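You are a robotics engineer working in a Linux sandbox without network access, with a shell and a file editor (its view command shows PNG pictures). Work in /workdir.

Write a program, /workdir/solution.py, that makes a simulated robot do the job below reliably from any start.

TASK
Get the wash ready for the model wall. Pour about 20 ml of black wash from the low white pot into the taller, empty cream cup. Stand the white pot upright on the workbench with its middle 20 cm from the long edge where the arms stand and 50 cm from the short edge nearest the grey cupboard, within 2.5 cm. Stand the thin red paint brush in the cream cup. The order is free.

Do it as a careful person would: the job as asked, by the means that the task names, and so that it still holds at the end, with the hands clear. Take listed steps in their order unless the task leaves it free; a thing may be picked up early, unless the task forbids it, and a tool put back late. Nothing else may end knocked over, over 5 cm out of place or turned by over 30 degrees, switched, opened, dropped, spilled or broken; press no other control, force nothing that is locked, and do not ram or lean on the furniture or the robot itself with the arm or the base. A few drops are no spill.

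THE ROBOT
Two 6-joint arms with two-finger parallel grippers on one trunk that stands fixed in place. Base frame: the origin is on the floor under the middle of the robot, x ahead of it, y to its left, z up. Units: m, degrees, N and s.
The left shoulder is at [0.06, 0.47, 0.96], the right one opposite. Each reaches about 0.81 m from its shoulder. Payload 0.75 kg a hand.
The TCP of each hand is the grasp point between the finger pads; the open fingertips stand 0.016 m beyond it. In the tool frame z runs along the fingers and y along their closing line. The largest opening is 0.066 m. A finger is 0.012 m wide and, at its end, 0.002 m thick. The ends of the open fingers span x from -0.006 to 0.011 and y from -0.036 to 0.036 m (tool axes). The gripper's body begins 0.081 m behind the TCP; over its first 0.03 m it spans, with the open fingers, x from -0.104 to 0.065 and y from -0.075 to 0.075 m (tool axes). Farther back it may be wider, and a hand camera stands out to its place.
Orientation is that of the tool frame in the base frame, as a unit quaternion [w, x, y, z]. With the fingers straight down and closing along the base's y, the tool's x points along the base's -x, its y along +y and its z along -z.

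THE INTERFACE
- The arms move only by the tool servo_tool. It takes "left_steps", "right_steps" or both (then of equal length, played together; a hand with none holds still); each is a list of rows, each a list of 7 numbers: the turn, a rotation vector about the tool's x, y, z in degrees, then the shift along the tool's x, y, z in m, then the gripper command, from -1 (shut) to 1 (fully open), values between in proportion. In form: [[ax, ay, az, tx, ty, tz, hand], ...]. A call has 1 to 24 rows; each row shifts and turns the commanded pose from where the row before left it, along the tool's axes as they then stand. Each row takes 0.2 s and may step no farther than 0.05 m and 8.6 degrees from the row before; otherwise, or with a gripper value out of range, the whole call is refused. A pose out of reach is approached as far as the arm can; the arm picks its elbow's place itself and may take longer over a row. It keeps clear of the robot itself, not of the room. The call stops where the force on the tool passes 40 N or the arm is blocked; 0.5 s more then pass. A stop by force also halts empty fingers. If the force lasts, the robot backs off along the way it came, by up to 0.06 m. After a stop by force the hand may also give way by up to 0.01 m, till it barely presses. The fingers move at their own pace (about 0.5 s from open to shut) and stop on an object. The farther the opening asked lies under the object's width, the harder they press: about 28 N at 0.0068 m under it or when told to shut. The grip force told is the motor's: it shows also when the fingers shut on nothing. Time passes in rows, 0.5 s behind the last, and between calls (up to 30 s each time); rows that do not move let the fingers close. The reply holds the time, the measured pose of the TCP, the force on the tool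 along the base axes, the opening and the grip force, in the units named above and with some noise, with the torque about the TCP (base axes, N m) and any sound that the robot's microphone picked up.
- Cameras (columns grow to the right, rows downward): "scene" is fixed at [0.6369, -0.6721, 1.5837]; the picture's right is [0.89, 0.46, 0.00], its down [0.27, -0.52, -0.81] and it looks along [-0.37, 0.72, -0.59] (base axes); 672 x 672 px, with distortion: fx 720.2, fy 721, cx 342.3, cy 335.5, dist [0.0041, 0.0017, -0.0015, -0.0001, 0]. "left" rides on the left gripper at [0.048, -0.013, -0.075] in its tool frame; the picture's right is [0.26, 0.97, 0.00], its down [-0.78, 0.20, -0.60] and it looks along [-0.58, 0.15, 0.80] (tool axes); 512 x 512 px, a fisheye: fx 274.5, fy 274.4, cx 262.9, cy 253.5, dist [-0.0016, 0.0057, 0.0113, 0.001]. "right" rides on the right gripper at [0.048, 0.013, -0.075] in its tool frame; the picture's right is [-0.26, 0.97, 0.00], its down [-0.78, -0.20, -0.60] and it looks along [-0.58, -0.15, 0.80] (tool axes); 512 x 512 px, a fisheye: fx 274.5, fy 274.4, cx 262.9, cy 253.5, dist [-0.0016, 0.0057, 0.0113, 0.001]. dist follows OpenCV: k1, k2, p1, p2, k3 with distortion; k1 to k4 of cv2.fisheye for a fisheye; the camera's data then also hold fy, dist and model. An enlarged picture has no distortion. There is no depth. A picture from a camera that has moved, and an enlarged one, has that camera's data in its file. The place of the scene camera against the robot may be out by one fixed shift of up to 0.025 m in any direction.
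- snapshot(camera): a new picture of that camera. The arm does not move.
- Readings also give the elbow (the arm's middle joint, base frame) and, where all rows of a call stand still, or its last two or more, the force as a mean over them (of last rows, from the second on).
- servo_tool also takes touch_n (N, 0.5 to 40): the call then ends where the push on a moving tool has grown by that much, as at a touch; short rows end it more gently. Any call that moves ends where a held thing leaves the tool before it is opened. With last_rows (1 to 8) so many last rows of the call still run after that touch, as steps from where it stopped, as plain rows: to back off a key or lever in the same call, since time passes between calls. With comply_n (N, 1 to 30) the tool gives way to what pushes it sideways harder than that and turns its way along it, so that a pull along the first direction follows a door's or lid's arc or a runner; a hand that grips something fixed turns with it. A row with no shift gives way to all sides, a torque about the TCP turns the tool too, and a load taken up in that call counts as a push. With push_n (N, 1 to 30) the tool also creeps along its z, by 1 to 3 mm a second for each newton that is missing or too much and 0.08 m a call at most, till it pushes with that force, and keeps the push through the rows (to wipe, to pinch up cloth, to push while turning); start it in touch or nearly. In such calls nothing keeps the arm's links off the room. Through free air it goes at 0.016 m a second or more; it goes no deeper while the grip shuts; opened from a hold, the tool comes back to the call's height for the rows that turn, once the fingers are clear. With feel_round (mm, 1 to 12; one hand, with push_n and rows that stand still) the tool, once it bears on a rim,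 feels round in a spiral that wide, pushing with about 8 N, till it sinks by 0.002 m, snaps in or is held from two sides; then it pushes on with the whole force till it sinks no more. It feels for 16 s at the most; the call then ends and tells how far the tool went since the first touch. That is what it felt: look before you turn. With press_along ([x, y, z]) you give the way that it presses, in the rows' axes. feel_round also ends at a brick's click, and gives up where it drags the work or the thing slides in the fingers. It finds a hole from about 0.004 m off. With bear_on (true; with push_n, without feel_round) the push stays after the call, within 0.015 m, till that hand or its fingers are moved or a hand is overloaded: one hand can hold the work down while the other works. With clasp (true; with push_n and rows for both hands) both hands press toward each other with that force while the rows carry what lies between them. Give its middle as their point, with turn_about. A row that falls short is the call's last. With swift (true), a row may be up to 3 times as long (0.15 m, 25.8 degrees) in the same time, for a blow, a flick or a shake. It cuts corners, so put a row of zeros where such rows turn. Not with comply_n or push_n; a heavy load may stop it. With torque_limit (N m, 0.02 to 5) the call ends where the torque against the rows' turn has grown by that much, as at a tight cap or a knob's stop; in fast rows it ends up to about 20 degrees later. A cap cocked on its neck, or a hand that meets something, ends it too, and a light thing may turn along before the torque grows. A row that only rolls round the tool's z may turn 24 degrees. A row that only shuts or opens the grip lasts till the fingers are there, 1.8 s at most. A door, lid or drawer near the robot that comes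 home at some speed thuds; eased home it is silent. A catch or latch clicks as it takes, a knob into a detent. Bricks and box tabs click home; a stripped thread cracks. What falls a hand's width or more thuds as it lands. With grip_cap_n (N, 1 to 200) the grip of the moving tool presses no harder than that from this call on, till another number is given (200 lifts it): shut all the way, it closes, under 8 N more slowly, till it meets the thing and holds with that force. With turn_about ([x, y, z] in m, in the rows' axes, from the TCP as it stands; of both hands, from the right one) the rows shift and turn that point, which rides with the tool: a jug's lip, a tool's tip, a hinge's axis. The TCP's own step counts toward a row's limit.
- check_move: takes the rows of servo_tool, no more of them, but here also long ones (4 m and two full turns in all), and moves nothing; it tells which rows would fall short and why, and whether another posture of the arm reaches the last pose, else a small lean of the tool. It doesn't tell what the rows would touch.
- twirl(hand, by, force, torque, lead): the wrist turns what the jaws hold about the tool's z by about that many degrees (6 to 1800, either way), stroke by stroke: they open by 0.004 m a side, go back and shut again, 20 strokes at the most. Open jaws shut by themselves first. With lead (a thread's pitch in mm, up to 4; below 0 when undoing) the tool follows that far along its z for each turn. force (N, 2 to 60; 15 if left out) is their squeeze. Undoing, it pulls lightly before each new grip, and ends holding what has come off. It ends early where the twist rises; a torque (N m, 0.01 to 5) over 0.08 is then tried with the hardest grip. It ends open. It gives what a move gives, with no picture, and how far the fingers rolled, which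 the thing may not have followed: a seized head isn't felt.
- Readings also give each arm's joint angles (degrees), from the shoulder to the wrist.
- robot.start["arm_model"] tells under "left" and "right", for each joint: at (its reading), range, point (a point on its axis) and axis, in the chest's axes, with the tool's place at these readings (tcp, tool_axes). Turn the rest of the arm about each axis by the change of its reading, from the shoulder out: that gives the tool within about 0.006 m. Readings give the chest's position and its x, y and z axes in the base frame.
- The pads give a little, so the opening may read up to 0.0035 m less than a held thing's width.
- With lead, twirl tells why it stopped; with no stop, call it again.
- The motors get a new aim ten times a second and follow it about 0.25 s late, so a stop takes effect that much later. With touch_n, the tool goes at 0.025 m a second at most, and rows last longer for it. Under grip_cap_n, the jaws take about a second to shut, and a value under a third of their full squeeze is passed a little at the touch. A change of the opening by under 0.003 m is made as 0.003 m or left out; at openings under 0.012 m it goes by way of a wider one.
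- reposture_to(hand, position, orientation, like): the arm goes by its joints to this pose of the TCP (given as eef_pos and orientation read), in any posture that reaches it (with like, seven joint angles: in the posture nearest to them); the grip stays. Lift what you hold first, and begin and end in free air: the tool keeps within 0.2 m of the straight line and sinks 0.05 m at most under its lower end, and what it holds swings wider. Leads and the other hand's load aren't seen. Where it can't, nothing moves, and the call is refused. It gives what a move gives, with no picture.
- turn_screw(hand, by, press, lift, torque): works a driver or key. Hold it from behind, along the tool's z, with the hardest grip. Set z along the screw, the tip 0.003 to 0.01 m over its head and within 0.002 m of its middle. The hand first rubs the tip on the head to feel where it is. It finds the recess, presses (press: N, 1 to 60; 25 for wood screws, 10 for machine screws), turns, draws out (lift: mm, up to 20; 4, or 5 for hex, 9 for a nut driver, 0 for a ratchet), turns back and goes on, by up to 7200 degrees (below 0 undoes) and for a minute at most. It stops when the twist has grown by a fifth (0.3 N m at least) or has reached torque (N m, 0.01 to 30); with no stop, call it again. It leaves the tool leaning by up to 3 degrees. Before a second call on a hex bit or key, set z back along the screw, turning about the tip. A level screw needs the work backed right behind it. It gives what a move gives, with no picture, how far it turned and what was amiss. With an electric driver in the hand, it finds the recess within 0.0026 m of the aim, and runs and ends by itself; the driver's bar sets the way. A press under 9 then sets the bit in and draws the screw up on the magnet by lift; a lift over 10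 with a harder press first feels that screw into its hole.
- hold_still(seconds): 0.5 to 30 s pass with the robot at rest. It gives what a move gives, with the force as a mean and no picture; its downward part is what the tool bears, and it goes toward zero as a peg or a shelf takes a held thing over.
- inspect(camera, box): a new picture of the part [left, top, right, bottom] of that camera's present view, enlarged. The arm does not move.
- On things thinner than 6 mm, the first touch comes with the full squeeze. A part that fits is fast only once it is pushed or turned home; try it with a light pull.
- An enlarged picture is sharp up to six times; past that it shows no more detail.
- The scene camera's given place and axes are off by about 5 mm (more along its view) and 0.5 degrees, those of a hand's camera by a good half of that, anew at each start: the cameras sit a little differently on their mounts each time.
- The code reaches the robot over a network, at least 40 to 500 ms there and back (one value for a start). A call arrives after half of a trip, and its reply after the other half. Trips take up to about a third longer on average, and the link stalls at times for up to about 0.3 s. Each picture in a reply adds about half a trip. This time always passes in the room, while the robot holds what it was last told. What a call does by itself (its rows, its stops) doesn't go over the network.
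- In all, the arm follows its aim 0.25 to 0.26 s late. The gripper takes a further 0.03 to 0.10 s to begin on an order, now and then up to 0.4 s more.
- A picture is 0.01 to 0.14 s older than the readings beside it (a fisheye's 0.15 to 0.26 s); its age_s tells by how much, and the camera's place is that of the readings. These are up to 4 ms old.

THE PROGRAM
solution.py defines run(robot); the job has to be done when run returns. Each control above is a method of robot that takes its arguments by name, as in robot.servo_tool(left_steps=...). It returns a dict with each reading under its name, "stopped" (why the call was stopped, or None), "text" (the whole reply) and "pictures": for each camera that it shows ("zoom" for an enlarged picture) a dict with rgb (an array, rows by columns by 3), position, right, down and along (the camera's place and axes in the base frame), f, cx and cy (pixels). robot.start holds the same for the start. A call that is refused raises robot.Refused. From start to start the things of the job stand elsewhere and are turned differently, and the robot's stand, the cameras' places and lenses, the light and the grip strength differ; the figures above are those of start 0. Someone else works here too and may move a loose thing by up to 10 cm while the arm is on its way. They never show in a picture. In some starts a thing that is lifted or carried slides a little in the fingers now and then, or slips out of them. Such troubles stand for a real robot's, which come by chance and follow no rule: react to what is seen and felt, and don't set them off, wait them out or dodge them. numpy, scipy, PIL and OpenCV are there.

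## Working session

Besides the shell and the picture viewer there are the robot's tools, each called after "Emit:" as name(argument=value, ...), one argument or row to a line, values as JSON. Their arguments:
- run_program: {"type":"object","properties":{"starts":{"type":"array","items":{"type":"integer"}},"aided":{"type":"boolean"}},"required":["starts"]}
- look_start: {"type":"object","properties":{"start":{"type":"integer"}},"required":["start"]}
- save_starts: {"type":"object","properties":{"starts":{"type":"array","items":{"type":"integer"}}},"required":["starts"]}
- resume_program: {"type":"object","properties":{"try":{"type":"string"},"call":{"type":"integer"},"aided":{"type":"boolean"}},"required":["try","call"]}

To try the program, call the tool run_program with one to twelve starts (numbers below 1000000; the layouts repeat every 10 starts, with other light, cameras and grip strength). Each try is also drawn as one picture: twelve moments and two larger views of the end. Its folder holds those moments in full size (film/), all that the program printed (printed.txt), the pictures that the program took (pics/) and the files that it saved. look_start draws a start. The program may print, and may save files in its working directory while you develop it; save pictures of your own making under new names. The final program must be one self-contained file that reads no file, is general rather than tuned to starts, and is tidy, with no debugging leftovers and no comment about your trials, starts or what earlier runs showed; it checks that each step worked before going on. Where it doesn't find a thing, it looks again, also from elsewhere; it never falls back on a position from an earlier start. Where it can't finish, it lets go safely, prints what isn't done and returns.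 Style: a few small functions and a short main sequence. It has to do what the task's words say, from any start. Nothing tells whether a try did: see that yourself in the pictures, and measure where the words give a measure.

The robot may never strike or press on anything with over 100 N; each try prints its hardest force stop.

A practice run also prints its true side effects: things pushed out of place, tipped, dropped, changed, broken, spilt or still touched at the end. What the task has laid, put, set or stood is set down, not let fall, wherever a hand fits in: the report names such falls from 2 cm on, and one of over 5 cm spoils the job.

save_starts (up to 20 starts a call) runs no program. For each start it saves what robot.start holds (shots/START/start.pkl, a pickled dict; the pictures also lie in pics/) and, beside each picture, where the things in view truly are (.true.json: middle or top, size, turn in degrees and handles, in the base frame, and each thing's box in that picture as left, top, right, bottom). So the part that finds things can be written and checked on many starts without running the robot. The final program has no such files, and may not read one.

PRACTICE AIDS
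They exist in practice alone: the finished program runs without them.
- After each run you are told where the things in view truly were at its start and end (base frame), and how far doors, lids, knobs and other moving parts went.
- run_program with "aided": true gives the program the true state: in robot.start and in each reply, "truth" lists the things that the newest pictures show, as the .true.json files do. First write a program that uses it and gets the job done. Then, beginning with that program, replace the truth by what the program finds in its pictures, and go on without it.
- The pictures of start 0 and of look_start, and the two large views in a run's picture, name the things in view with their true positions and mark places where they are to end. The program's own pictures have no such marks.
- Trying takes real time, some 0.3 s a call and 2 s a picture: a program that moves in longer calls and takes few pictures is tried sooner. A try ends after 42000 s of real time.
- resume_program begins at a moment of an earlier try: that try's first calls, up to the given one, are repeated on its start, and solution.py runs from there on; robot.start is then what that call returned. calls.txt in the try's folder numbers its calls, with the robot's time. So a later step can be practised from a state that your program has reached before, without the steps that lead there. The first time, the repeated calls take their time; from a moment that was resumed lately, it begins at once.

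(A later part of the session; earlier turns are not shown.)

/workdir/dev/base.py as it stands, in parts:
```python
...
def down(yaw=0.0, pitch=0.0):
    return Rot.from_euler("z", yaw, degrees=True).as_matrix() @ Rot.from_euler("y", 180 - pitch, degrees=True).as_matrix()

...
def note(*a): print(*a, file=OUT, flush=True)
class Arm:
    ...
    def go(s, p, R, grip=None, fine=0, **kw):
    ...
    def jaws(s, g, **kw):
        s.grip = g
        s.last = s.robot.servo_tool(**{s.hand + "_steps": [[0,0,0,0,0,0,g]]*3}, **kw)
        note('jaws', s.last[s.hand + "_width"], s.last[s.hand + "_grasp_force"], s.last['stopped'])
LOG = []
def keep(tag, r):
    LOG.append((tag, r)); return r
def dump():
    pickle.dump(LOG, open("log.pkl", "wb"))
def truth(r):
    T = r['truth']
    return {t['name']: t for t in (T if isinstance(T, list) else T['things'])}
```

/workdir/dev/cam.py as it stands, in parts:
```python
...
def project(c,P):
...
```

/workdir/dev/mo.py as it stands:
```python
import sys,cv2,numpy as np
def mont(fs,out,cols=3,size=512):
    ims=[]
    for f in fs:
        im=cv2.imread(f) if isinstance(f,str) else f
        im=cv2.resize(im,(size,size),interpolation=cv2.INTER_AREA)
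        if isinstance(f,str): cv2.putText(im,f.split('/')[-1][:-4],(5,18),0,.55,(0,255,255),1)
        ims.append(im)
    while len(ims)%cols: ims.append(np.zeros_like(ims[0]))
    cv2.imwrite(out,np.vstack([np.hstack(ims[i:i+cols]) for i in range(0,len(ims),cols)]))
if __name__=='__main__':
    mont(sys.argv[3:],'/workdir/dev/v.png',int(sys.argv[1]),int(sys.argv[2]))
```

```bash
cd /workdir/runs/005_start4; grep -v ^left notes.txt | sed "s/{'name': 'mixing cup.*//; s/\[{'name': 'wash pot', //" | cut -c1-200; cd pics; ls *.png | grep -v ^000 | tr '\n' ' '; python3 /workdir/dev/mo.py 4 350 $(ls *.png | grep -v ^000 | sed -n '5,8p;13,20p;23,26p')
```

```text
'centre': [0.655, 0.2, 0.883], 'yaw': -74.0, 'tilt': 0, 'foot_top_z': [0.86, 0.905]}, 
'centre': [0.655, 0.2, 0.883], 'yaw': -74.0, 'tilt': 0, 'foot_top_z': [0.86, 0.905]}, 
jaws 0.0063 16.8 None
jaws 0.0063 17.0 None
'centre': [0.649, 0.194, 0.883], 'yaw': -74.0, 'tilt': 0, 'foot_top_z': [0.86, 0.906]}, 
'centre': [0.649, 0.195, 0.944], 'yaw': -75.0, 'tilt': 4, 'foot_top_z': [0.919, 0.969]}, 
tilt 32 0]]
'centre': [0.412, 0.222, 0.953], 'yaw': -170.0, 'tilt': 26, 'foot_top_z': [0.914, 0.993]}, 
tilt 36 0]]
'centre': [0.412, 0.224, 0.954], 'yaw': -171.0, 'tilt': 30, 'foot_top_z': [0.913, 0.996]}, 
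tilt 40 0]]
'centre': [0.412, 0.222, 0.957], 'yaw': -172.0, 'tilt': 34, 'foot_top_z': [0.914, 1.0]}, 
tilt 44 0]]
'centre': [0.413, 0.222, 0.96], 'yaw': -173.0, 'tilt': 38, 'foot_top_z': [0.915, 1.004]}, 
tilt 48 0]]
'centre': [0.412, 0.221, 0.964], 'yaw': -175.0, 'tilt': 42, 'foot_top_z': [0.918, 1.01]}, 
tilt 52 0]]
'centre': [0.413, 0.221, 0.966], 'yaw': -176.0, 'tilt': 46, 'foot_top_z': [0.919, 1.013]}, 
tilt 56 0]]
'centre': [0.412, 0.219, 0.969], 'yaw': -177.0, 'tilt': 49, 'foot_top_z': [0.921, 1.017]}, 
tilt 56 0]]
'centre': [0.412, 0.219, 0.969], 'yaw': -177.0, 'tilt': 49, 'foot_top_z': [0.921, 1.017]}, 
jaws 0.0366 0.0 None
'centre': [0.649, 0.194, 0.883], 'yaw': -76.0, 'tilt': 0, 'foot_top_z': [0.86, 0.905]}, 
'centre': [0.649, 0.194, 0.883], 'yaw': -76.0, 'tilt': 0, 'foot_top_z': [0.86, 0.905]}, 
001_zoom.png 006_left.png 009_left.png 011_zoom.png 015_left.png 016_zoom.png 021_left.png 022_zoom.png 033_left.png 034_zoom.png 040_left.png 041_zoom.png 045_left.png 046_zoom.png 050_left.png 051_zoom.png 055_left.png 056_zoom.png 060_left.png 061_zoom.png 065_left.png 066_zoom.png 070_left.png 071_zoom.png 089_zoom.png 091_zoom.png 093_left.png 094_zoom.png 
```

View /workdir/dev/v.png

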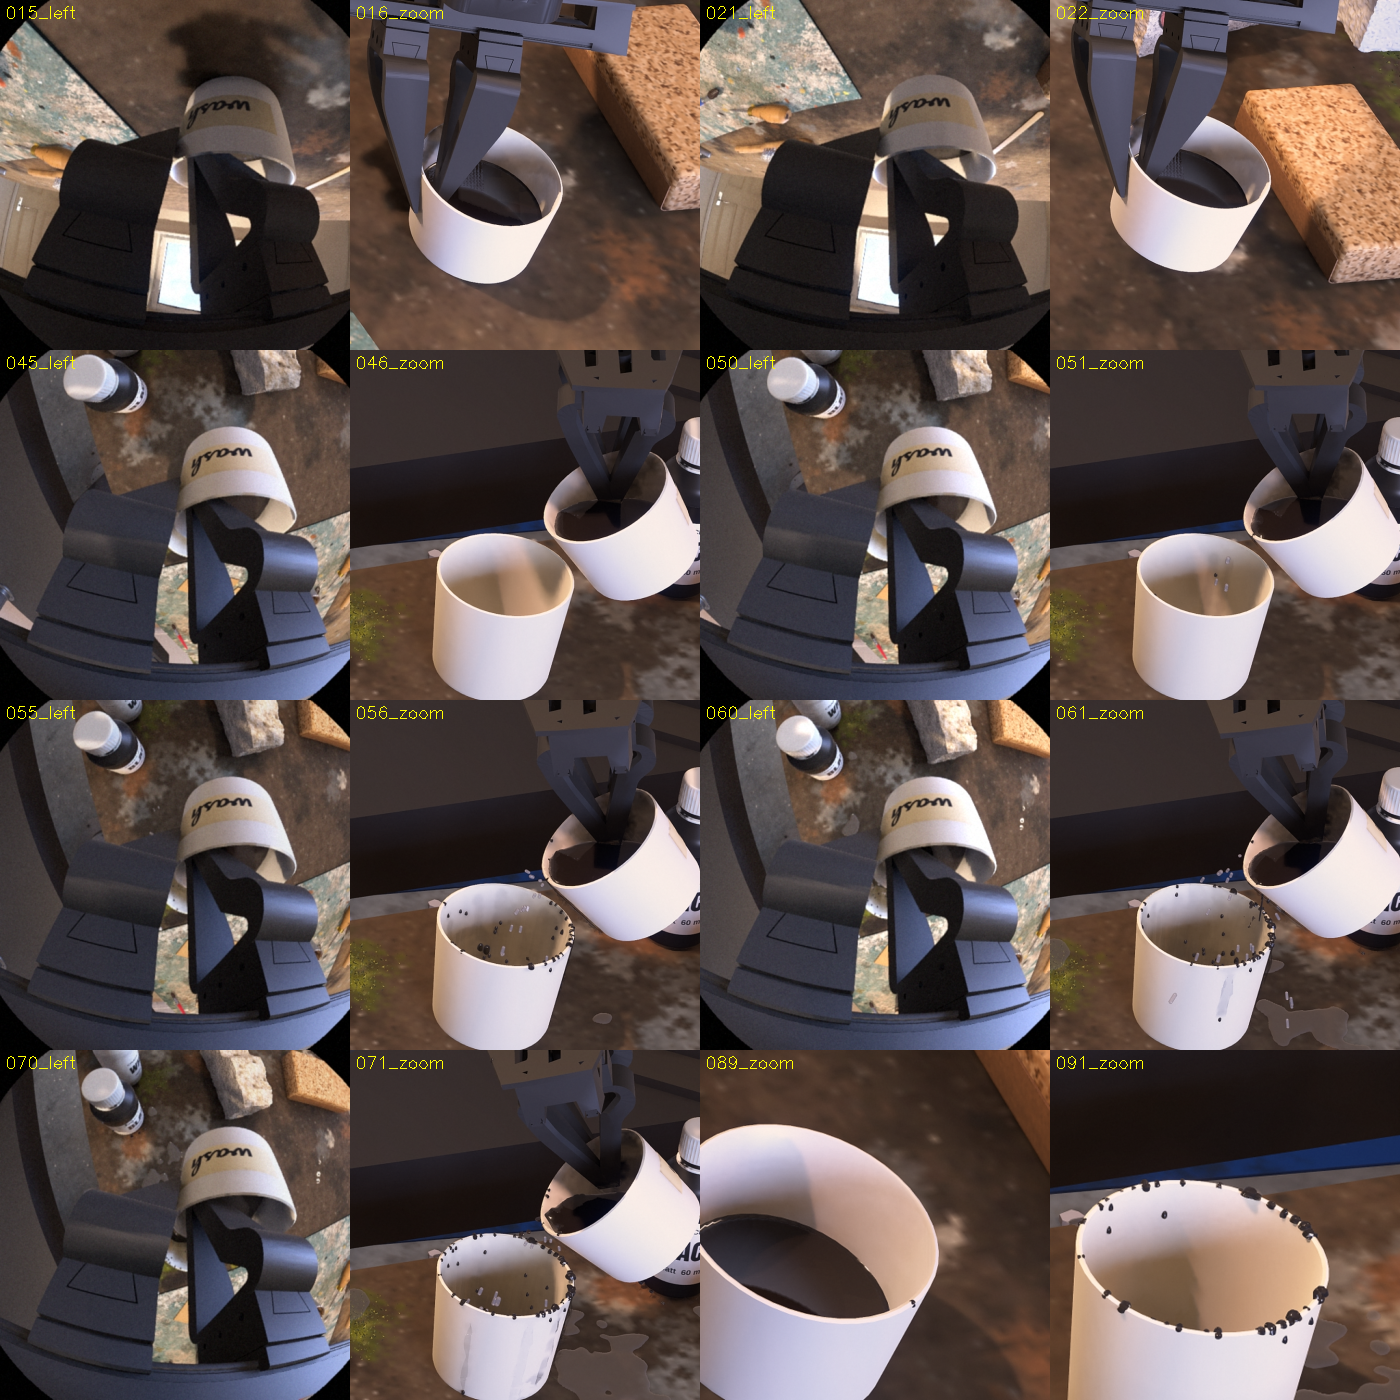

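```bash
cd /workdir/runs/005_start4/pics; python3 /workdir/dev/mo.py 2 600 061_zoom.png 066_zoom.png 093_left.png 094_zoom.png
```

```text
(no output)
```

View /workdir/dev/v.png

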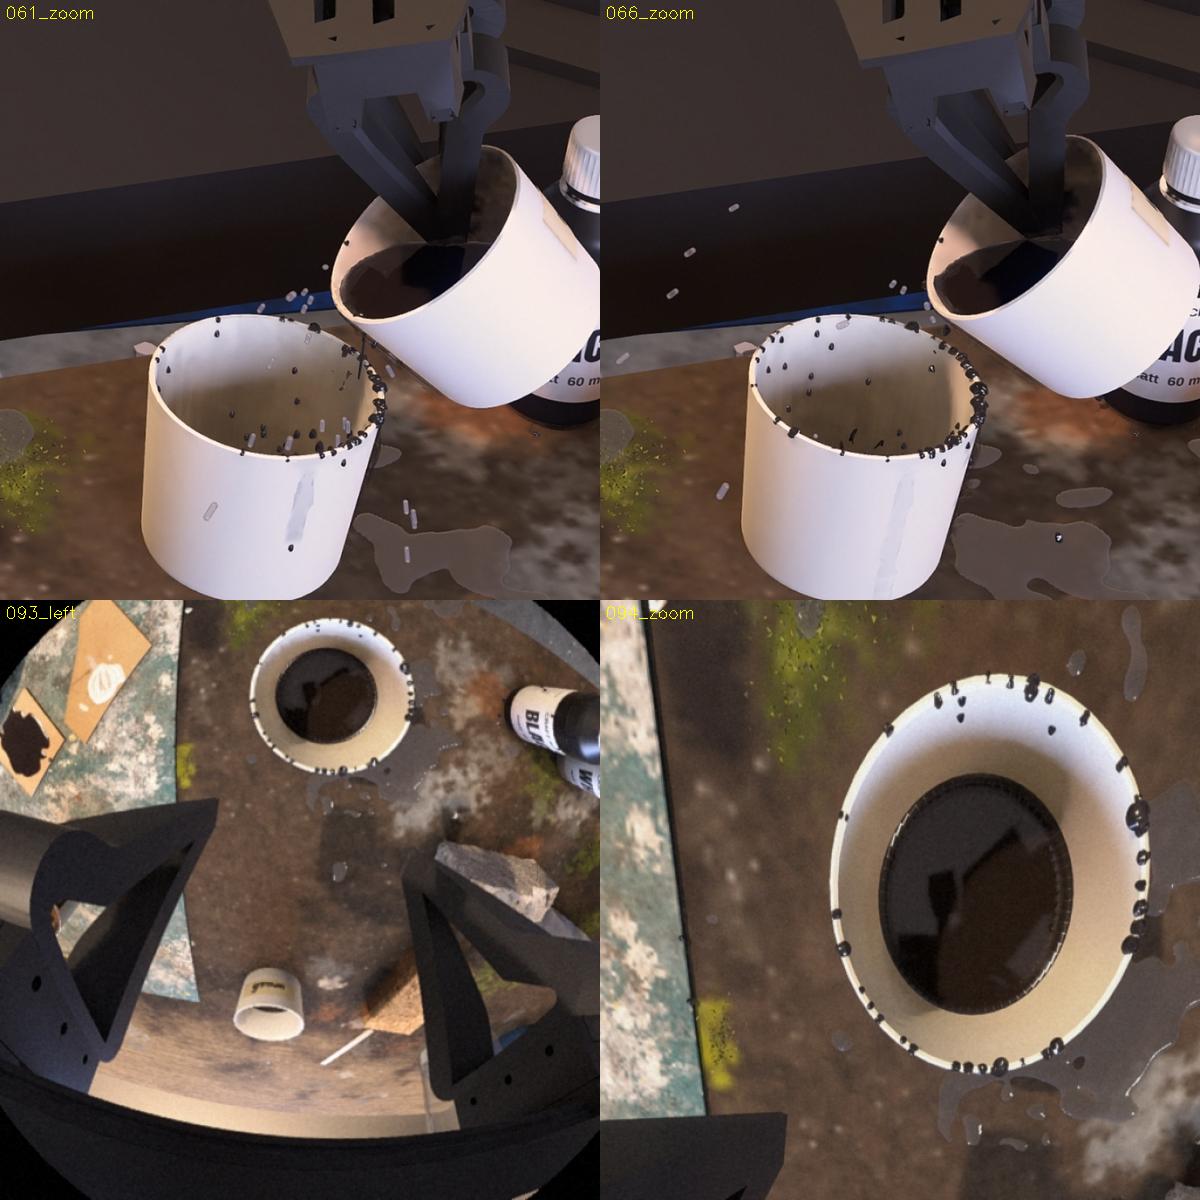

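```bash
cd /workdir && cat dev/base.py dev/cam.py > solution.py; cat >> solution.py <<'E'
def run(robot):
    keep('start', robot.start)
    T = truth(robot.start)
    L, Rr = Arm(robot, 'left'), Arm(robot, 'right')
    L.E = Rot.from_rotvec([3.1,-1.8,-1.9],degrees=True).as_matrix()
    sc = robot.start['pictures']['scene']
    def zoom(P, half=0.09):
        u = project(sc, np.array(P)+[.022,.004,.006]); h = half*sc['f']/np.linalg.norm(P-sc['position'])
        r = keep('zoom', robot.inspect(camera='scene', box=[int(v) for v in np.clip(np.r_[u-h,u+h],0,671)]))
        t = truth(r); note([{a:b for a,b in t.get(k,{}).items() if a not in('size','box')} for k in ('wash pot','mixing cup')])
        return np.array(t['wash pot']['centre'][:2]+[0.905])
    pot = np.array(T['wash pot']['centre']); pot[2] = 0.905
    cup = np.array(T['mixing cup']['centre']); cup[2] = 0.92
    zoom(pot, .06)
    yaw = np.degrees(np.arctan2(pot[1]-.47, pot[0]-.06))
    R = down(yaw, 35); f = down(yaw,90)[:,2]
    off = np.array([.005,.004,0])
    L.go(pot+[-0.05,0,.12], R, grip=1)
    for lat in (0, .003, -.003, .005, 0):
        g = pot + off + lat*R[:,1] + [0,0,-0.010] + 0.002*f
        note('lat', lat, pot)
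        L.go(g-.035*f+[0,0,.03], R, fine=0)
        L.go(g-.035*f, R, fine=3)
        L.go(g, R, fine=1, step=.005)
        keep('left', robot.snapshot(camera='left')); zoom(pot)
        L.jaws(-1)
        pot = zoom(pot)
        if lat==0 and len(LOG)>8: break
        L.jaws(1)
        L.go(g+[0,0,.04], R, fine=1, step=.008)
        pot = zoom(pot)
    L.go(g+[0,0,.06], R, fine=2, step=.01)
    keep('left', robot.snapshot(camera='left')); zoom(pot+[0,0,.05])
    lip = R.T @ (pot + off + 0.031*f - g)
    yaw2 = -115
    d = down(yaw2,90)[:,2]
    def at(t, h):
        R = down(yaw2, 35-t); return cup + 0.003*d + [0,0,h] - R@lip, R
    L.go(g+[0,0,.12], R, fine=0, step=.01)
    L.go(*at(0,.10), step=.012, turn=4)
    L.go(*at(25,.055), fine=2, step=.01, turn=3)
    for t,h in ((32,.046),(40,.042),(48,.038),(56,.032),(56,.032)):
        L.go(*at(t,h), fine=1, step=.01, turn=1)
        note('tilt', t)
        keep('left', robot.snapshot(camera='left')); zoom(cup+[0,0,.02])
        keep('read', robot.hold_still(seconds=2))
    L.go(*at(25,.06), fine=0, step=.01, turn=3)
    keep('left', robot.snapshot(camera='left'))
    L.go(*at(0,.10), step=.012, turn=4)
    keep('left', robot.snapshot(camera='left'))
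    L.go(g+[0,0,.12], R, step=.012, turn=4)
    L.go(g+[0,0,.02], R, fine=2, step=.012); zoom(pot)
    L.go(g, R, fine=1, step=.004)
    L.jaws(1)
    L.go(g+[0,0,.06], R, fine=1, step=.01)
    L.go([.35,.45,1.15], down())
    zoom(pot,.06); zoom(cup,.06)
    L.go(cup+[.0,0,.06], down(), grip=1)
    keep('left', robot.snapshot(camera='left'))
    dump()
E
```

```text
(no output)
```

Emit:
run_program(
  starts=[4],
  aided=true,
)

```text
start 4: the program ran to its end; ended at 179 s after 124 calls; force stops 0; side effects: spilled 3 ml or g; something was spilt; picture: runs/006_start4/film.png
truly, at the start (base frame, m): wash pot middle [0.655, 0.2, 0.883], turned -74.0 degrees; mixing cup middle [0.391, 0.174, 0.89], turned -106.0 degrees; workbench top [0.7, -0.14, 0.86], turned 90.0 degrees; red paint brush middle [0.309, -0.182, 0.867], turned 91.0 degrees; lid middle [0.35, 0.3, 0.953], turned 65.0 degrees; lid middle [0.358, 0.358, 0.953], turned 77.0 degrees; lid middle [0.35, 0.416, 0.953], turned 89.0 degrees; black paint bottle middle [0.35, 0.3, 0.909], turned 65.0 degrees; white paint bottle middle [0.358, 0.358, 0.909], turned 77.0 degrees; lid middle [0.358, 0.474, 0.953], turned 101.0 degrees; grey paint bottle middle [0.35, 0.416, 0.909], turned 89.0 degrees; dryer speed switch middle [0.437, -0.426, 0.91], slid to 0.0 (shut 0.0, open 0.02); small model wall middle [0.47, 0.33, 0.889], turned -84.0 degrees; umber paint bottle middle [0.358, 0.474, 0.909], turned 101.0 degrees; dryer heat switch middle [0.431, -0.374, 0.902], slid to 0.01 (shut 0.0, open 0.02); lid middle [0.35, 0.532, 0.953], turned 113.0 degrees
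truly, at the end (base frame, m): wash pot middle [0.667, 0.212, 0.883], turned -46.0 degrees; mixing cup middle [0.391, 0.174, 0.89], turned -106.0 degrees; workbench top [0.7, -0.14, 0.86], turned 90.0 degrees; red paint brush middle [0.309, -0.182, 0.867], turned 91.0 degrees; lid middle [0.35, 0.3, 0.953], turned 65.0 degrees; black paint bottle middle [0.35, 0.3, 0.909], turned 65.0 degrees; foam offcut middle [0.33, 0.082, 0.861], turned 140.0 degrees; lid middle [0.358, 0.358, 0.953], turned 77.0 degrees; long palette middle [0.393, 0.034, 0.864], turned 90.0 degrees; small model wall middle [0.47, 0.33, 0.889], turned -84.0 degrees; white paint bottle middle [0.358, 0.358, 0.909], turned 77.0 degrees; rinse tin middle [0.528, 0.015, 0.901], turned 90.0 degrees; lid middle [0.35, 0.416, 0.953], turned 89.0 degrees; square palette middle [0.448, -0.038, 0.864], turned 90.0 degrees; grey paint bottle middle [0.35, 0.416, 0.909], turned 89.0 degrees; dryer speed switch middle [0.437, -0.426, 0.91], slid to 0.0 (shut 0.0, open 0.02)
truly, parts that move: dryer speed switch slides from 0 (shut) to 20 (open) mm: 0 at the start, 0 to 0 on the way, 0 at the end; dryer heat switch slides from 0 (shut) to 20 (open) mm: 10 at the start, 10 to 10 on the way, 10 at the end
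```

```bash
cd /workdir/runs/006_start4; grep -v ^left notes.txt | sed "s/{'name': 'mixing cup.*//; s/\[{'name': 'wash pot', //" | cut -c1-200; cd pics; python3 /workdir/dev/mo.py 4 350 $(ls *.png | grep -v ^000 | sed -n '2,3p;21,22p;25,30p;33,34p')
```

```text
'centre': [0.655, 0.2, 0.883], 'yaw': -74.0, 'tilt': 0, 'foot_top_z': [0.86, 0.905]}, 
lat 0 [0.655 0.2   0.905]
'centre': [0.655, 0.2, 0.883], 'yaw': -74.0, 'tilt': 0, 'foot_top_z': [0.86, 0.905]}, 
jaws 0.0566 30.2 None
'centre': [0.656, 0.202, 0.883], 'yaw': -73.0, 'tilt': 0, 'foot_top_z': [0.86, 0.905]}, 
jaws 0.0659 0.0 None
'centre': [0.656, 0.202, 0.883], 'yaw': -73.0, 'tilt': 0, 'foot_top_z': [0.86, 0.905]}, 
lat 0.003 [0.656 0.202 0.905]
'centre': [0.662, 0.204, 0.883], 'yaw': -62.0, 'tilt': 0, 'foot_top_z': [0.86, 0.905]}, 
jaws 0.0581 31.2 None
'centre': [0.663, 0.205, 0.883], 'yaw': -62.0, 'tilt': 0, 'foot_top_z': [0.86, 0.905]}, 
jaws 0.0659 0.1 None
'centre': [0.663, 0.205, 0.883], 'yaw': -62.0, 'tilt': 0, 'foot_top_z': [0.86, 0.905]}, 
lat -0.003 [0.663 0.205 0.905]
'centre': [0.664, 0.204, 0.883], 'yaw': -64.0, 'tilt': 0, 'foot_top_z': [0.86, 0.905]}, 
jaws 0.0581 30.5 None
'centre': [0.664, 0.204, 0.883], 'yaw': -64.0, 'tilt': 0, 'foot_top_z': [0.86, 0.905]}, 
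jaws 0.0659 0.0 None
'centre': [0.664, 0.204, 0.883], 'yaw': -64.0, 'tilt': 0, 'foot_top_z': [0.86, 0.905]}, 
lat 0.005 [0.664 0.204 0.905]
'centre': [0.672, 0.206, 0.883], 'yaw': -54.0, 'tilt': 0, 'foot_top_z': [0.86, 0.905]}, 
jaws 0.0577 31.2 None
'centre': [0.672, 0.209, 0.883], 'yaw': -54.0, 'tilt': 0, 'foot_top_z': [0.86, 0.905]}, 
jaws 0.0659 0.1 None
'centre': [0.672, 0.209, 0.883], 'yaw': -54.0, 'tilt': 0, 'foot_top_z': [0.86, 0.905]}, 
lat 0 [0.672 0.209 0.905]
'centre': [0.677, 0.21, 0.883], 'yaw': -47.0, 'tilt': 0, 'foot_top_z': [0.86, 0.905]}, 
jaws 0.0573 31.1 None
'centre': [0.676, 0.208, 0.883], 'yaw': -47.0, 'tilt': 0, 'foot_top_z': [0.86, 0.905]}, 
'centre': [0.677, 0.208, 0.942], 'yaw': -47.0, 'tilt': 0, 'foot_top_z': [0.919, 0.965]}, 
tilt 32
'centre': [0.408, 0.209, 0.968], 'yaw': -140.0, 'tilt': 30, 'foot_top_z': [0.928, 1.007]}, 
tilt 40
'centre': [0.408, 0.209, 0.972], 'yaw': -142.0, 'tilt': 38, 'foot_top_z': [0.929, 1.015]}, 
tilt 48
'centre': [0.408, 0.207, 0.972], 'yaw': -145.0, 'tilt': 46, 'foot_top_z': [0.927, 1.017]}, 
tilt 56
'centre': [0.408, 0.205, 0.973], 'yaw': -149.0, 'tilt': 54, 'foot_top_z': [0.926, 1.019]}, 
tilt 56
'centre': [0.408, 0.205, 0.973], 'yaw': -149.0, 'tilt': 54, 'foot_top_z': [0.926, 1.019]}, 
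'centre': [0.672, 0.209, 0.904], 'yaw': -46.0, 'tilt': 8, 'foot_top_z': [0.876, 0.932]}, 
jaws 0.0659 0.2 None
'centre': [0.667, 0.212, 0.883], 'yaw': -46.0, 'tilt': 0, 'foot_top_z': [0.86, 0.905]}, 
'centre': [0.667, 0.212, 0.883], 'yaw': -46.0, 'tilt': 0, 'foot_top_z': [0.86, 0.905]}, 
```

View /workdir/dev/v.png

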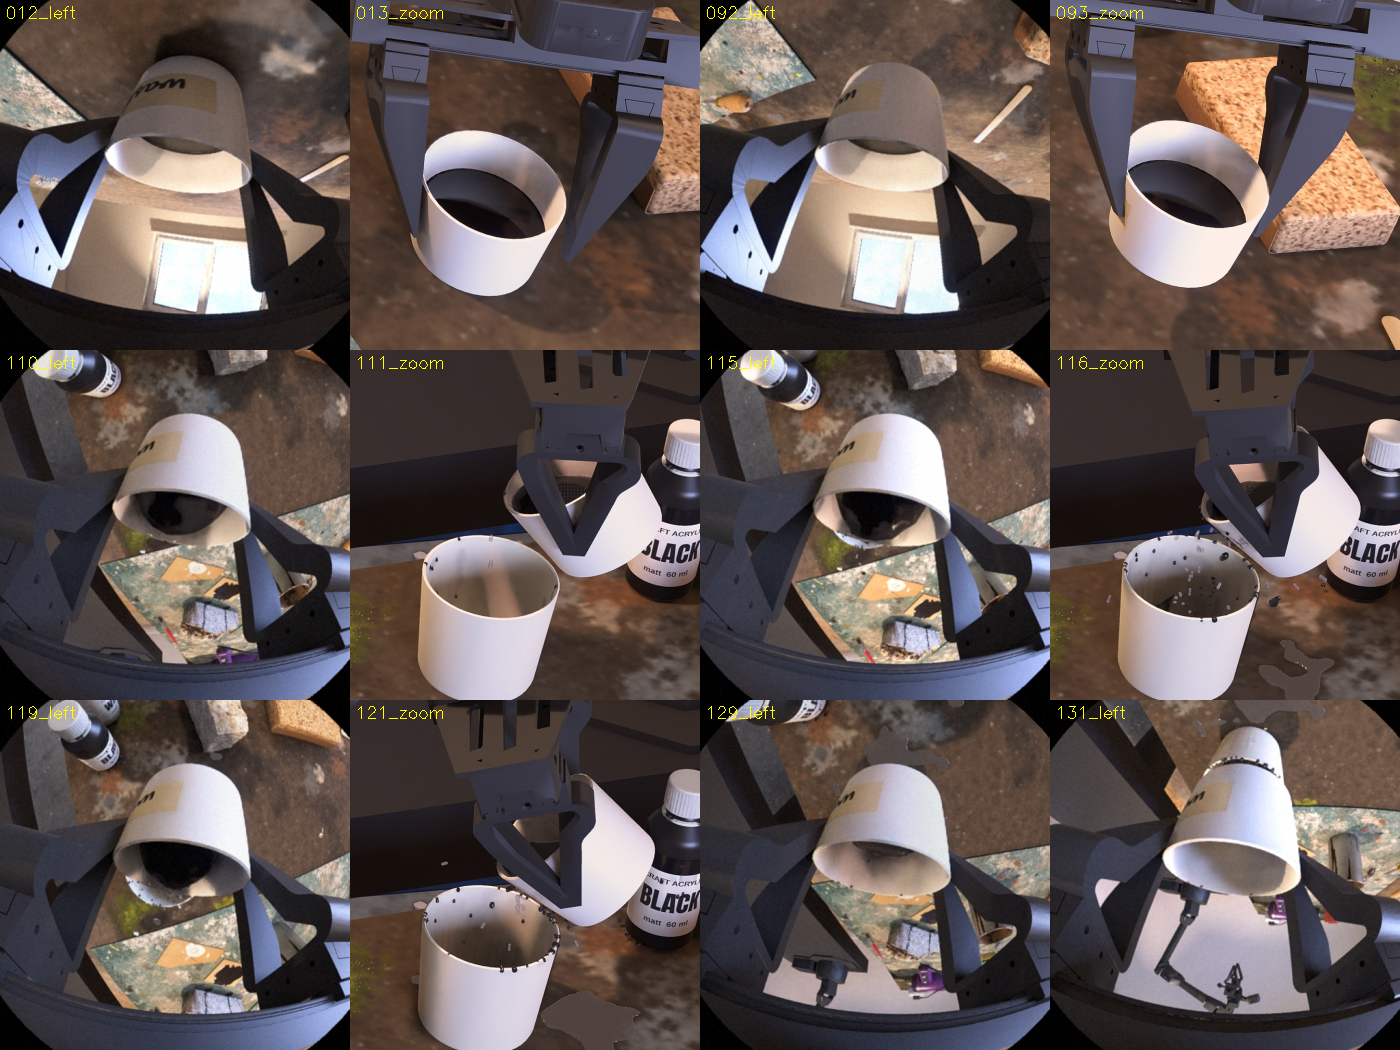

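```bash
cd /workdir/runs/006_start4; grep -n -A14 "'tilt': 0, 'foot_top_z': \[0.919" notes.txt | cut -c1-190 | grep left; tail -32 notes.txt | grep ^left | cut -c1-190 | head -10;  sed -n '78,92p' calls.txt | tr '\n' ';'; cd pics; python3 - <<'E'
import cv2,numpy as np
cv2.imwrite('/workdir/dev/v.png',np.hstack([cv2.resize(cv2.imread(f)[230:672,110:610],None,fx=1.3,fy=1.3) for f in('116_zoom.png','121_zoom.png')]))
E
```

```text
78-left 0 t 99.7 aim [0.6788 0.2122 1.015 ] err [-2.   0.1 -2.3] [0.1 0.5 0.1] F [-29.9, 12.5, -8.5] w 0.0573 30.8 q [21.6, 48.0, 0.0, 30.1, 3.8, 67.8, -0.1]
79-left 0 t 105.4 aim [0.403  0.2016 1.01  ] err [  1.9   0.3 -13.3] [0.4 1.5 0.6] F [17.3, -6.0, -1.6] w 0.0573 31.2 q [21.3, 15.6, 0.0, 90.0, 39.4, 80.2, -99.6]
80-left 0 t 108.0 aim [0.4035 0.2026 0.9799] err [-4.2  0.9 -8.1] [ 0.5  1.4 -0.1] F [-4.4, 3.9, -5.5] w 0.057 29.6 q [31.9, 15.2, 0.0, 88.0, 14.0, 77.0, -84.4]
81-left 1 t 109.1 aim [0.4035 0.2026 0.9799] err [-0.7 -1.2 -3.9] [0.3 0.5 0.1] F [-3.7, 0.9, -7.6] w 0.057 29.2 q [31.9, 15.2, 0.0, 87.0, 13.8, 77.0, -84.1]
82-left 2 t 110.2 aim [0.4035 0.2026 0.9799] err [ 0.7 -0.3 -3.1] [ 0.5  0.4 -0.1] F [-2.1, 0.4, -9.0] w 0.057 29.6 q [31.9, 15.2, 0.0, 86.8, 13.5, 77.1, -84.2]
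83-left 0 t 112.4 aim [0.4031 0.2018 0.975 ] err [1.6 1.2 2.7] [-0.3 -0.4  0.1] F [-5.9, 5.9, -6.4] w 0.057 29.6 q [34.8, 15.2, 0.0, 86.0, 6.6, 77.5, -79.6]
84-left 1 t 113.5 aim [0.4031 0.2018 0.975 ] err [ 0.4 -0.2  2.5] [-0.2 -0.4  0.1] F [-2.2, 2.2, -2.5] w 0.057 28.5 q [35.1, 15.2, 0.0, 86.0, 6.5, 77.5, -79.2]
87-left 0 t 119.8 aim [0.4025 0.2004 0.9756] err [-0.3  0.4  8.7] [-0.8 -0.7  0.2] F [-14.2, 11.6, -4.4] w 0.057 30.0 q [38.7, 15.7, 0.0, 83.7, -1.2, 80.3, -74.1]
88-left 1 t 121.0 aim [0.4025 0.2004 0.9756] err [-0.1  0.1  3.8] [ 0.  -0.6 -0.2] F [-3.8, 4.6, 0.9] w 0.057 29.0 q [39.0, 16.3, 0.0, 83.7, -1.7, 80.3, -74.1]
91-left 0 t 127.9 aim [0.4015 0.1984 0.9759] err [-0.   0.6  1.1] [ 0.3 -0.4 -0.3] F [-12.6, 12.2, -5.2] w 0.057 29.2 q [42.7, 18.3, 0.0, 81.7, -9.3, 83.4, -69.4]
left 1 t 113.5 aim [0.4031 0.2018 0.975 ] err [ 0.4 -0.2  2.5] [-0.2 -0.4  0.1] F [-2.2, 2.2, -2.5] w 0.057 28.5 q [35.1, 15.2, 0.0, 86.0, 6.5, 77.5, -79.2]
left 0 t 119.8 aim [0.4025 0.2004 0.9756] err [-0.3  0.4  8.7] [-0.8 -0.7  0.2] F [-14.2, 11.6, -4.4] w 0.057 30.0 q [38.7, 15.7, 0.0, 83.7, -1.2, 80.3, -74.1]
left 1 t 121.0 aim [0.4025 0.2004 0.9756] err [-0.1  0.1  3.8] [ 0.  -0.6 -0.2] F [-3.8, 4.6, 0.9] w 0.057 29.0 q [39.0, 16.3, 0.0, 83.7, -1.7, 80.3, -74.1]
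left 0 t 127.9 aim [0.4015 0.1984 0.9759] err [-0.   0.6  1.1] [ 0.3 -0.4 -0.3] F [-12.6, 12.2, -5.2] w 0.057 29.2 q [42.7, 18.3, 0.0, 81.7, -9.3, 83.4, -69.4]
left 0 t 134.5 aim [0.4004 0.1959 0.9738] err [0.1 0.3 1.4] [ 0.1 -0.1 -0.1] F [-11.6, 13.9, -4.9] w 0.057 28.4 q [46.0, 20.8, 0.0, 79.4, -16.0, 87.1, -65.4]
left 0 t 139.6 aim [0.4004 0.1959 0.9738] err [0.2 0.3 1.4] [ 0.1 -0.1 -0.1] F [-12.1, 14.5, -5.7] w 0.057 29.1 q [46.0, 20.8, 0.0, 79.4, -16.1, 87.1, -65.4]
left 0 t 146.6 aim [0.4035 0.2026 0.9849] err [ -1.2  -1.  -12.7] [ 1.3  1.4 -0. ] F [16.9, -11.3, 1.0] w 0.057 28.8 q [32.1, 16.1, 0.0, 86.4, 13.5, 78.0, -83.8]
left 0 t 149.4 aim [0.403  0.2016 1.01  ] err [  0.4  -1.8 -10.8] [ 1.1  1.3 -0. ] F [16.0, -8.4, -1.0] w 0.057 28.7 q [21.9, 15.5, 0.0, 89.4, 38.6, 80.7, -99.1]
left 0 t 155.9 aim [0.6788 0.2122 1.015 ] err [-1.4  1.7 -0.2] [-0.2  0.6 -0.1] F [-29.0, 12.7, -9.3] w 0.0562 26.9 q [21.4, 48.3, 0.0, 29.3, 4.2, 68.5, -0.3]
left 0 t 158.6 aim [0.6788 0.2122 0.915 ] err [ -4.1   1.7 -21.4] [0.8 2.1 0.2] F [24.4, -9.5, 0.5] w 0.0559 25.7 q [21.5, 48.3, 0.0, 51.8, 4.9, 47.7, -2.0]
78 97.9 s inspect;79 99.7 s servo_tool;80 105.4 s servo_tool;81 108.0 s servo_tool;82 109.1 s servo_tool;83 110.2 s servo_tool;84 112.4 s servo_tool;85 113.5 s servo_tool;86 113.8 s snapshot;87 114.3 s inspect;88 117.4 s hold_still;89 119.8 s servo_tool;90 121.0 s servo_tool;91 121.5 s snapshot;92 122.1 s inspect;
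```

View /workdir/dev/v.png

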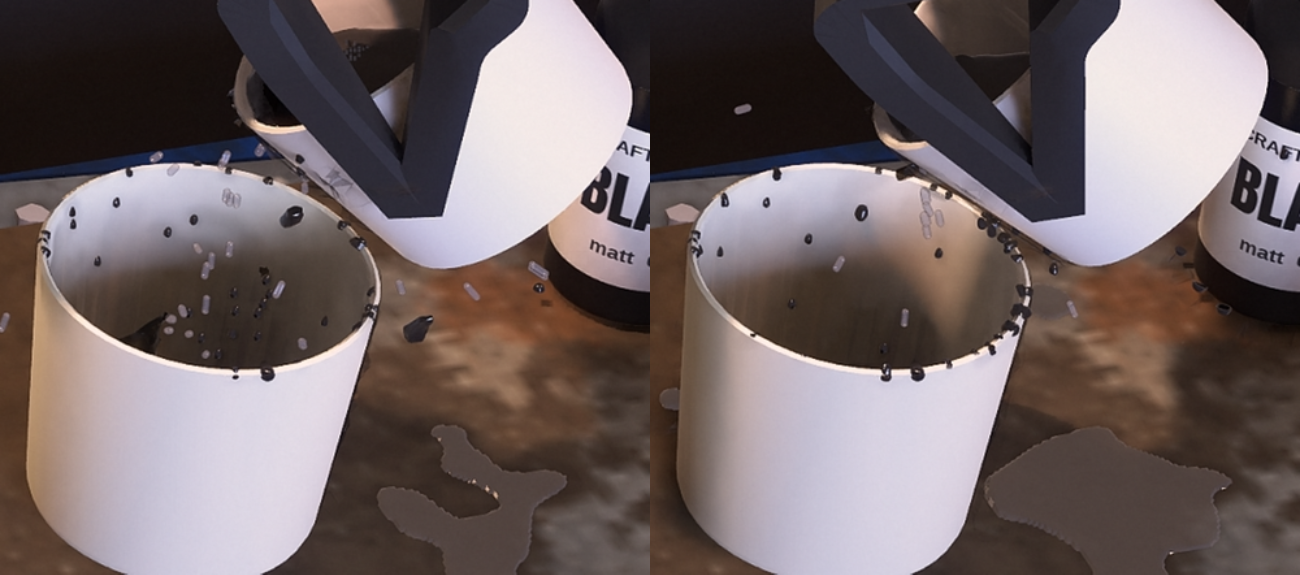

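```bash
cd /workdir && cat > dev/exp3.py <<'E'
def run(robot):
    L = Arm(robot, 'left'); L.grip=-1
    L.E = Rot.from_rotvec([3.1,-1.8,-1.9],degrees=True).as_matrix()
    yaw2=-115
    L.p=np.array([0.403,0.2016,1.01]); L.R=L.E.T@down(yaw2,35)
    sc = robot.snapshot(camera='scene')['pictures']['scene']
    def zoom(P, half=0.09):
        u = project(sc, np.array(P)+[.022,.004,.006]); h = half*sc['f']/np.linalg.norm(P-sc['position'])
        r = keep('zoom', robot.inspect(camera='scene', box=[int(v) for v in np.clip(np.r_[u-h,u+h],0,671)]))
        t = truth(r); note([{a:b for a,b in t.get(k,{}).items() if a not in('size','box')} for k in ('wash pot','mixing cup')])
    cup=np.array([0.391,0.174,.92])
    R=down(0,35); lip=R.T@np.array([.029,0,.010])
    d = down(yaw2,90)[:,2]
    def at(t, h=None):
        h = h or 0.045*np.cos(np.radians(t))+0.008
        R = down(yaw2, 35-t); return cup + AHEAD*d + [0,0,h] - R@lip, R
    L.go(*at(25), fine=2, step=.01, turn=3)
    L.go(*at(32), fine=2, step=.01, turn=2)
    L.go(*at(58), fine=1, step=.01, turn=SPEED)
    keep('left', robot.snapshot(camera='left')); zoom(cup+[0,0.02,0])
    for k in range(3):
        robot.hold_still(seconds=1)
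        keep('left', robot.snapshot(camera='left')); zoom(cup+[0,0.02,0])
    L.go(*at(25,.06), fine=0, step=.01, turn=3)
    L.go(*at(0,.10), step=.012, turn=4)
    L.go([.55,.2,1.0],down(-24,35), step=.012, turn=4)
    zoom(cup+[0,0.02,-.04],.14); zoom(np.array([.55,.2,1.0]),.06)
    dump()
E
(cat dev/base.py dev/cam.py; echo "AHEAD=0.018; SPEED=1"; cat dev/exp3.py) > solution.py
```

```text
(no output)
```

Emit:
resume_program(
  try="006_start4",
  call=80,
  aided=true,
)

```text
start 4: the program ran to its end; ended at 143 s after 24 calls; force stops 0; side effects: wash pot is still touched; picture: runs/007_start4/film.png
truly, at the start (base frame, m): wash pot middle [0.655, 0.2, 0.883], turned -74.0 degrees; mixing cup middle [0.391, 0.174, 0.89], turned -106.0 degrees; workbench top [0.7, -0.14, 0.86], turned 90.0 degrees; red paint brush middle [0.309, -0.182, 0.867], turned 91.0 degrees; lid middle [0.35, 0.3, 0.953], turned 65.0 degrees; lid middle [0.358, 0.358, 0.953], turned 77.0 degrees; lid middle [0.35, 0.416, 0.953], turned 89.0 degrees; black paint bottle middle [0.35, 0.3, 0.909], turned 65.0 degrees; white paint bottle middle [0.358, 0.358, 0.909], turned 77.0 degrees; lid middle [0.358, 0.474, 0.953], turned 101.0 degrees; grey paint bottle middle [0.35, 0.416, 0.909], turned 89.0 degrees; dryer speed switch middle [0.437, -0.426, 0.91], slid to 0.0 (shut 0.0, open 0.02); small model wall middle [0.47, 0.33, 0.889], turned -84.0 degrees; umber paint bottle middle [0.358, 0.474, 0.909], turned 101.0 degrees; dryer heat switch middle [0.431, -0.374, 0.902], slid to 0.01 (shut 0.0, open 0.02); lid middle [0.35, 0.532, 0.953], turned 113.0 degrees
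truly, at the end (base frame, m): wash pot middle [0.542, 0.2, 0.99], turned -46.0 degrees; mixing cup middle [0.391, 0.174, 0.89], turned -106.0 degrees; workbench top [0.7, -0.14, 0.86], turned 90.0 degrees; red paint brush middle [0.309, -0.182, 0.867], turned 91.0 degrees; small model wall middle [0.47, 0.33, 0.889], turned -84.0 degrees; sanding block middle [0.61, 0.33, 0.875], turned 172.0 degrees; rinse tin middle [0.528, 0.015, 0.901], turned 90.0 degrees; lid middle [0.35, 0.3, 0.953], turned 65.0 degrees; black paint bottle middle [0.35, 0.3, 0.909], turned 65.0 degrees; lid middle [0.358, 0.358, 0.953], turned 77.0 degrees; white paint bottle middle [0.358, 0.358, 0.909], turned 77.0 degrees; long palette middle [0.393, 0.034, 0.864], turned 90.0 degrees; stirring stick middle [0.76, 0.31, 0.861], turned 165.0 degrees; awl middle [0.686, -0.039, 0.871], turned -99.0 degrees; foam offcut middle [0.33, 0.082, 0.861], turned 140.0 degrees; dryer speed switch middle [0.437, -0.426, 0.91], slid to 0.0 (shut 0.0, open 0.02)
truly, parts that move: dryer speed switch slides from 0 (shut) to 20 (open) mm: 0 at the start, 0 to 0 on the way, 0 at the end; dryer heat switch slides from 0 (shut) to 20 (open) mm: 10 at the start, 10 to 10 on the way, 10 at the end
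```

```bash
cd /workdir; (cat dev/base.py dev/cam.py; echo "AHEAD=0.010; SPEED=5"; cat dev/exp3.py) > solution.py
```

```text
(no output)
```

Emit:
resume_program(
  try="006_start4",
  call=80,
  aided=true,
)

```text
start 4: the program ran to its end; ended at 138 s after 23 calls; force stops 0; side effects: wash pot is still touched; picture: runs/008_start4/film.png
truly, at the start (base frame, m): wash pot middle [0.655, 0.2, 0.883], turned -74.0 degrees; mixing cup middle [0.391, 0.174, 0.89], turned -106.0 degrees; workbench top [0.7, -0.14, 0.86], turned 90.0 degrees; red paint brush middle [0.309, -0.182, 0.867], turned 91.0 degrees; lid middle [0.35, 0.3, 0.953], turned 65.0 degrees; lid middle [0.358, 0.358, 0.953], turned 77.0 degrees; lid middle [0.35, 0.416, 0.953], turned 89.0 degrees; black paint bottle middle [0.35, 0.3, 0.909], turned 65.0 degrees; white paint bottle middle [0.358, 0.358, 0.909], turned 77.0 degrees; lid middle [0.358, 0.474, 0.953], turned 101.0 degrees; grey paint bottle middle [0.35, 0.416, 0.909], turned 89.0 degrees; dryer speed switch middle [0.437, -0.426, 0.91], slid to 0.0 (shut 0.0, open 0.02); small model wall middle [0.47, 0.33, 0.889], turned -84.0 degrees; umber paint bottle middle [0.358, 0.474, 0.909], turned 101.0 degrees; dryer heat switch middle [0.431, -0.374, 0.902], slid to 0.01 (shut 0.0, open 0.02); lid middle [0.35, 0.532, 0.953], turned 113.0 degrees
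truly, at the end (base frame, m): wash pot middle [0.542, 0.198, 0.99], turned -46.0 degrees; mixing cup middle [0.391, 0.174, 0.89], turned -106.0 degrees; workbench top [0.7, -0.14, 0.86], turned 90.0 degrees; red paint brush middle [0.309, -0.182, 0.867], turned 91.0 degrees; small model wall middle [0.47, 0.33, 0.889], turned -84.0 degrees; sanding block middle [0.61, 0.33, 0.875], turned 172.0 degrees; rinse tin middle [0.528, 0.015, 0.901], turned 90.0 degrees; lid middle [0.35, 0.3, 0.953], turned 65.0 degrees; black paint bottle middle [0.35, 0.3, 0.909], turned 65.0 degrees; lid middle [0.358, 0.358, 0.953], turned 77.0 degrees; long palette middle [0.393, 0.034, 0.864], turned 90.0 degrees; white paint bottle middle [0.358, 0.358, 0.909], turned 77.0 degrees; awl middle [0.686, -0.039, 0.871], turned -99.0 degrees; stirring stick middle [0.76, 0.31, 0.861], turned 165.0 degrees; foam offcut middle [0.33, 0.082, 0.861], turned 140.0 degrees; dryer speed switch middle [0.437, -0.426, 0.91], slid to 0.0 (shut 0.0, open 0.02)
truly, parts that move: dryer speed switch slides from 0 (shut) to 20 (open) mm: 0 at the start, 0 to 0 on the way, 0 at the end; dryer heat switch slides from 0 (shut) to 20 (open) mm: 10 at the start, 10 to 10 on the way, 10 at the end
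```

```bash
cd /workdir/runs; for r in 007 008; do grep -v ^left ${r}_start4/notes.txt | sed "s/{'name': 'mixing cup.*//; s/\[{'name': 'wash pot', //" | cut -c1-200; done; python3 /workdir/dev/mo.py 4 350 $(ls 007_start4/pics/*zoom.png | sed -n '1,2p;4,5p') $(ls 008_start4/pics/*zoom.png | sed -n '1,2p;4,5p')
```

```text
'centre': [0.403, 0.188, 0.969], 'yaw': -150.0, 'tilt': 56, 'foot_top_z': [0.922, 1.015]}, 
'centre': [0.403, 0.188, 0.969], 'yaw': -150.0, 'tilt': 56, 'foot_top_z': [0.922, 1.015]}, 
'centre': [0.403, 0.188, 0.969], 'yaw': -150.0, 'tilt': 56, 'foot_top_z': [0.922, 1.015]}, 
'centre': [0.403, 0.188, 0.969], 'yaw': -150.0, 'tilt': 56, 'foot_top_z': [0.922, 1.015]}, 
'centre': [0.542, 0.2, 0.99], 'yaw': -46.0, 'tilt': 5, 'foot_top_z': [0.964, 1.016]}, 
'centre': [0.542, 0.2, 0.99], 'yaw': -46.0, 'tilt': 5, 'foot_top_z': [0.964, 1.016]}, 
'centre': [0.404, 0.195, 0.97], 'yaw': -149.0, 'tilt': 54, 'foot_top_z': [0.924, 1.017]}, 
'centre': [0.404, 0.195, 0.97], 'yaw': -149.0, 'tilt': 54, 'foot_top_z': [0.924, 1.017]}, 
'centre': [0.404, 0.195, 0.97], 'yaw': -149.0, 'tilt': 54, 'foot_top_z': [0.924, 1.017]}, 
'centre': [0.404, 0.195, 0.97], 'yaw': -149.0, 'tilt': 54, 'foot_top_z': [0.924, 1.017]}, 
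'centre': [0.542, 0.198, 0.99], 'yaw': -46.0, 'tilt': 6, 'foot_top_z': [0.963, 1.017]}, 
'centre': [0.542, 0.198, 0.99], 'yaw': -46.0, 'tilt': 6, 'foot_top_z': [0.963, 1.017]}, 
```

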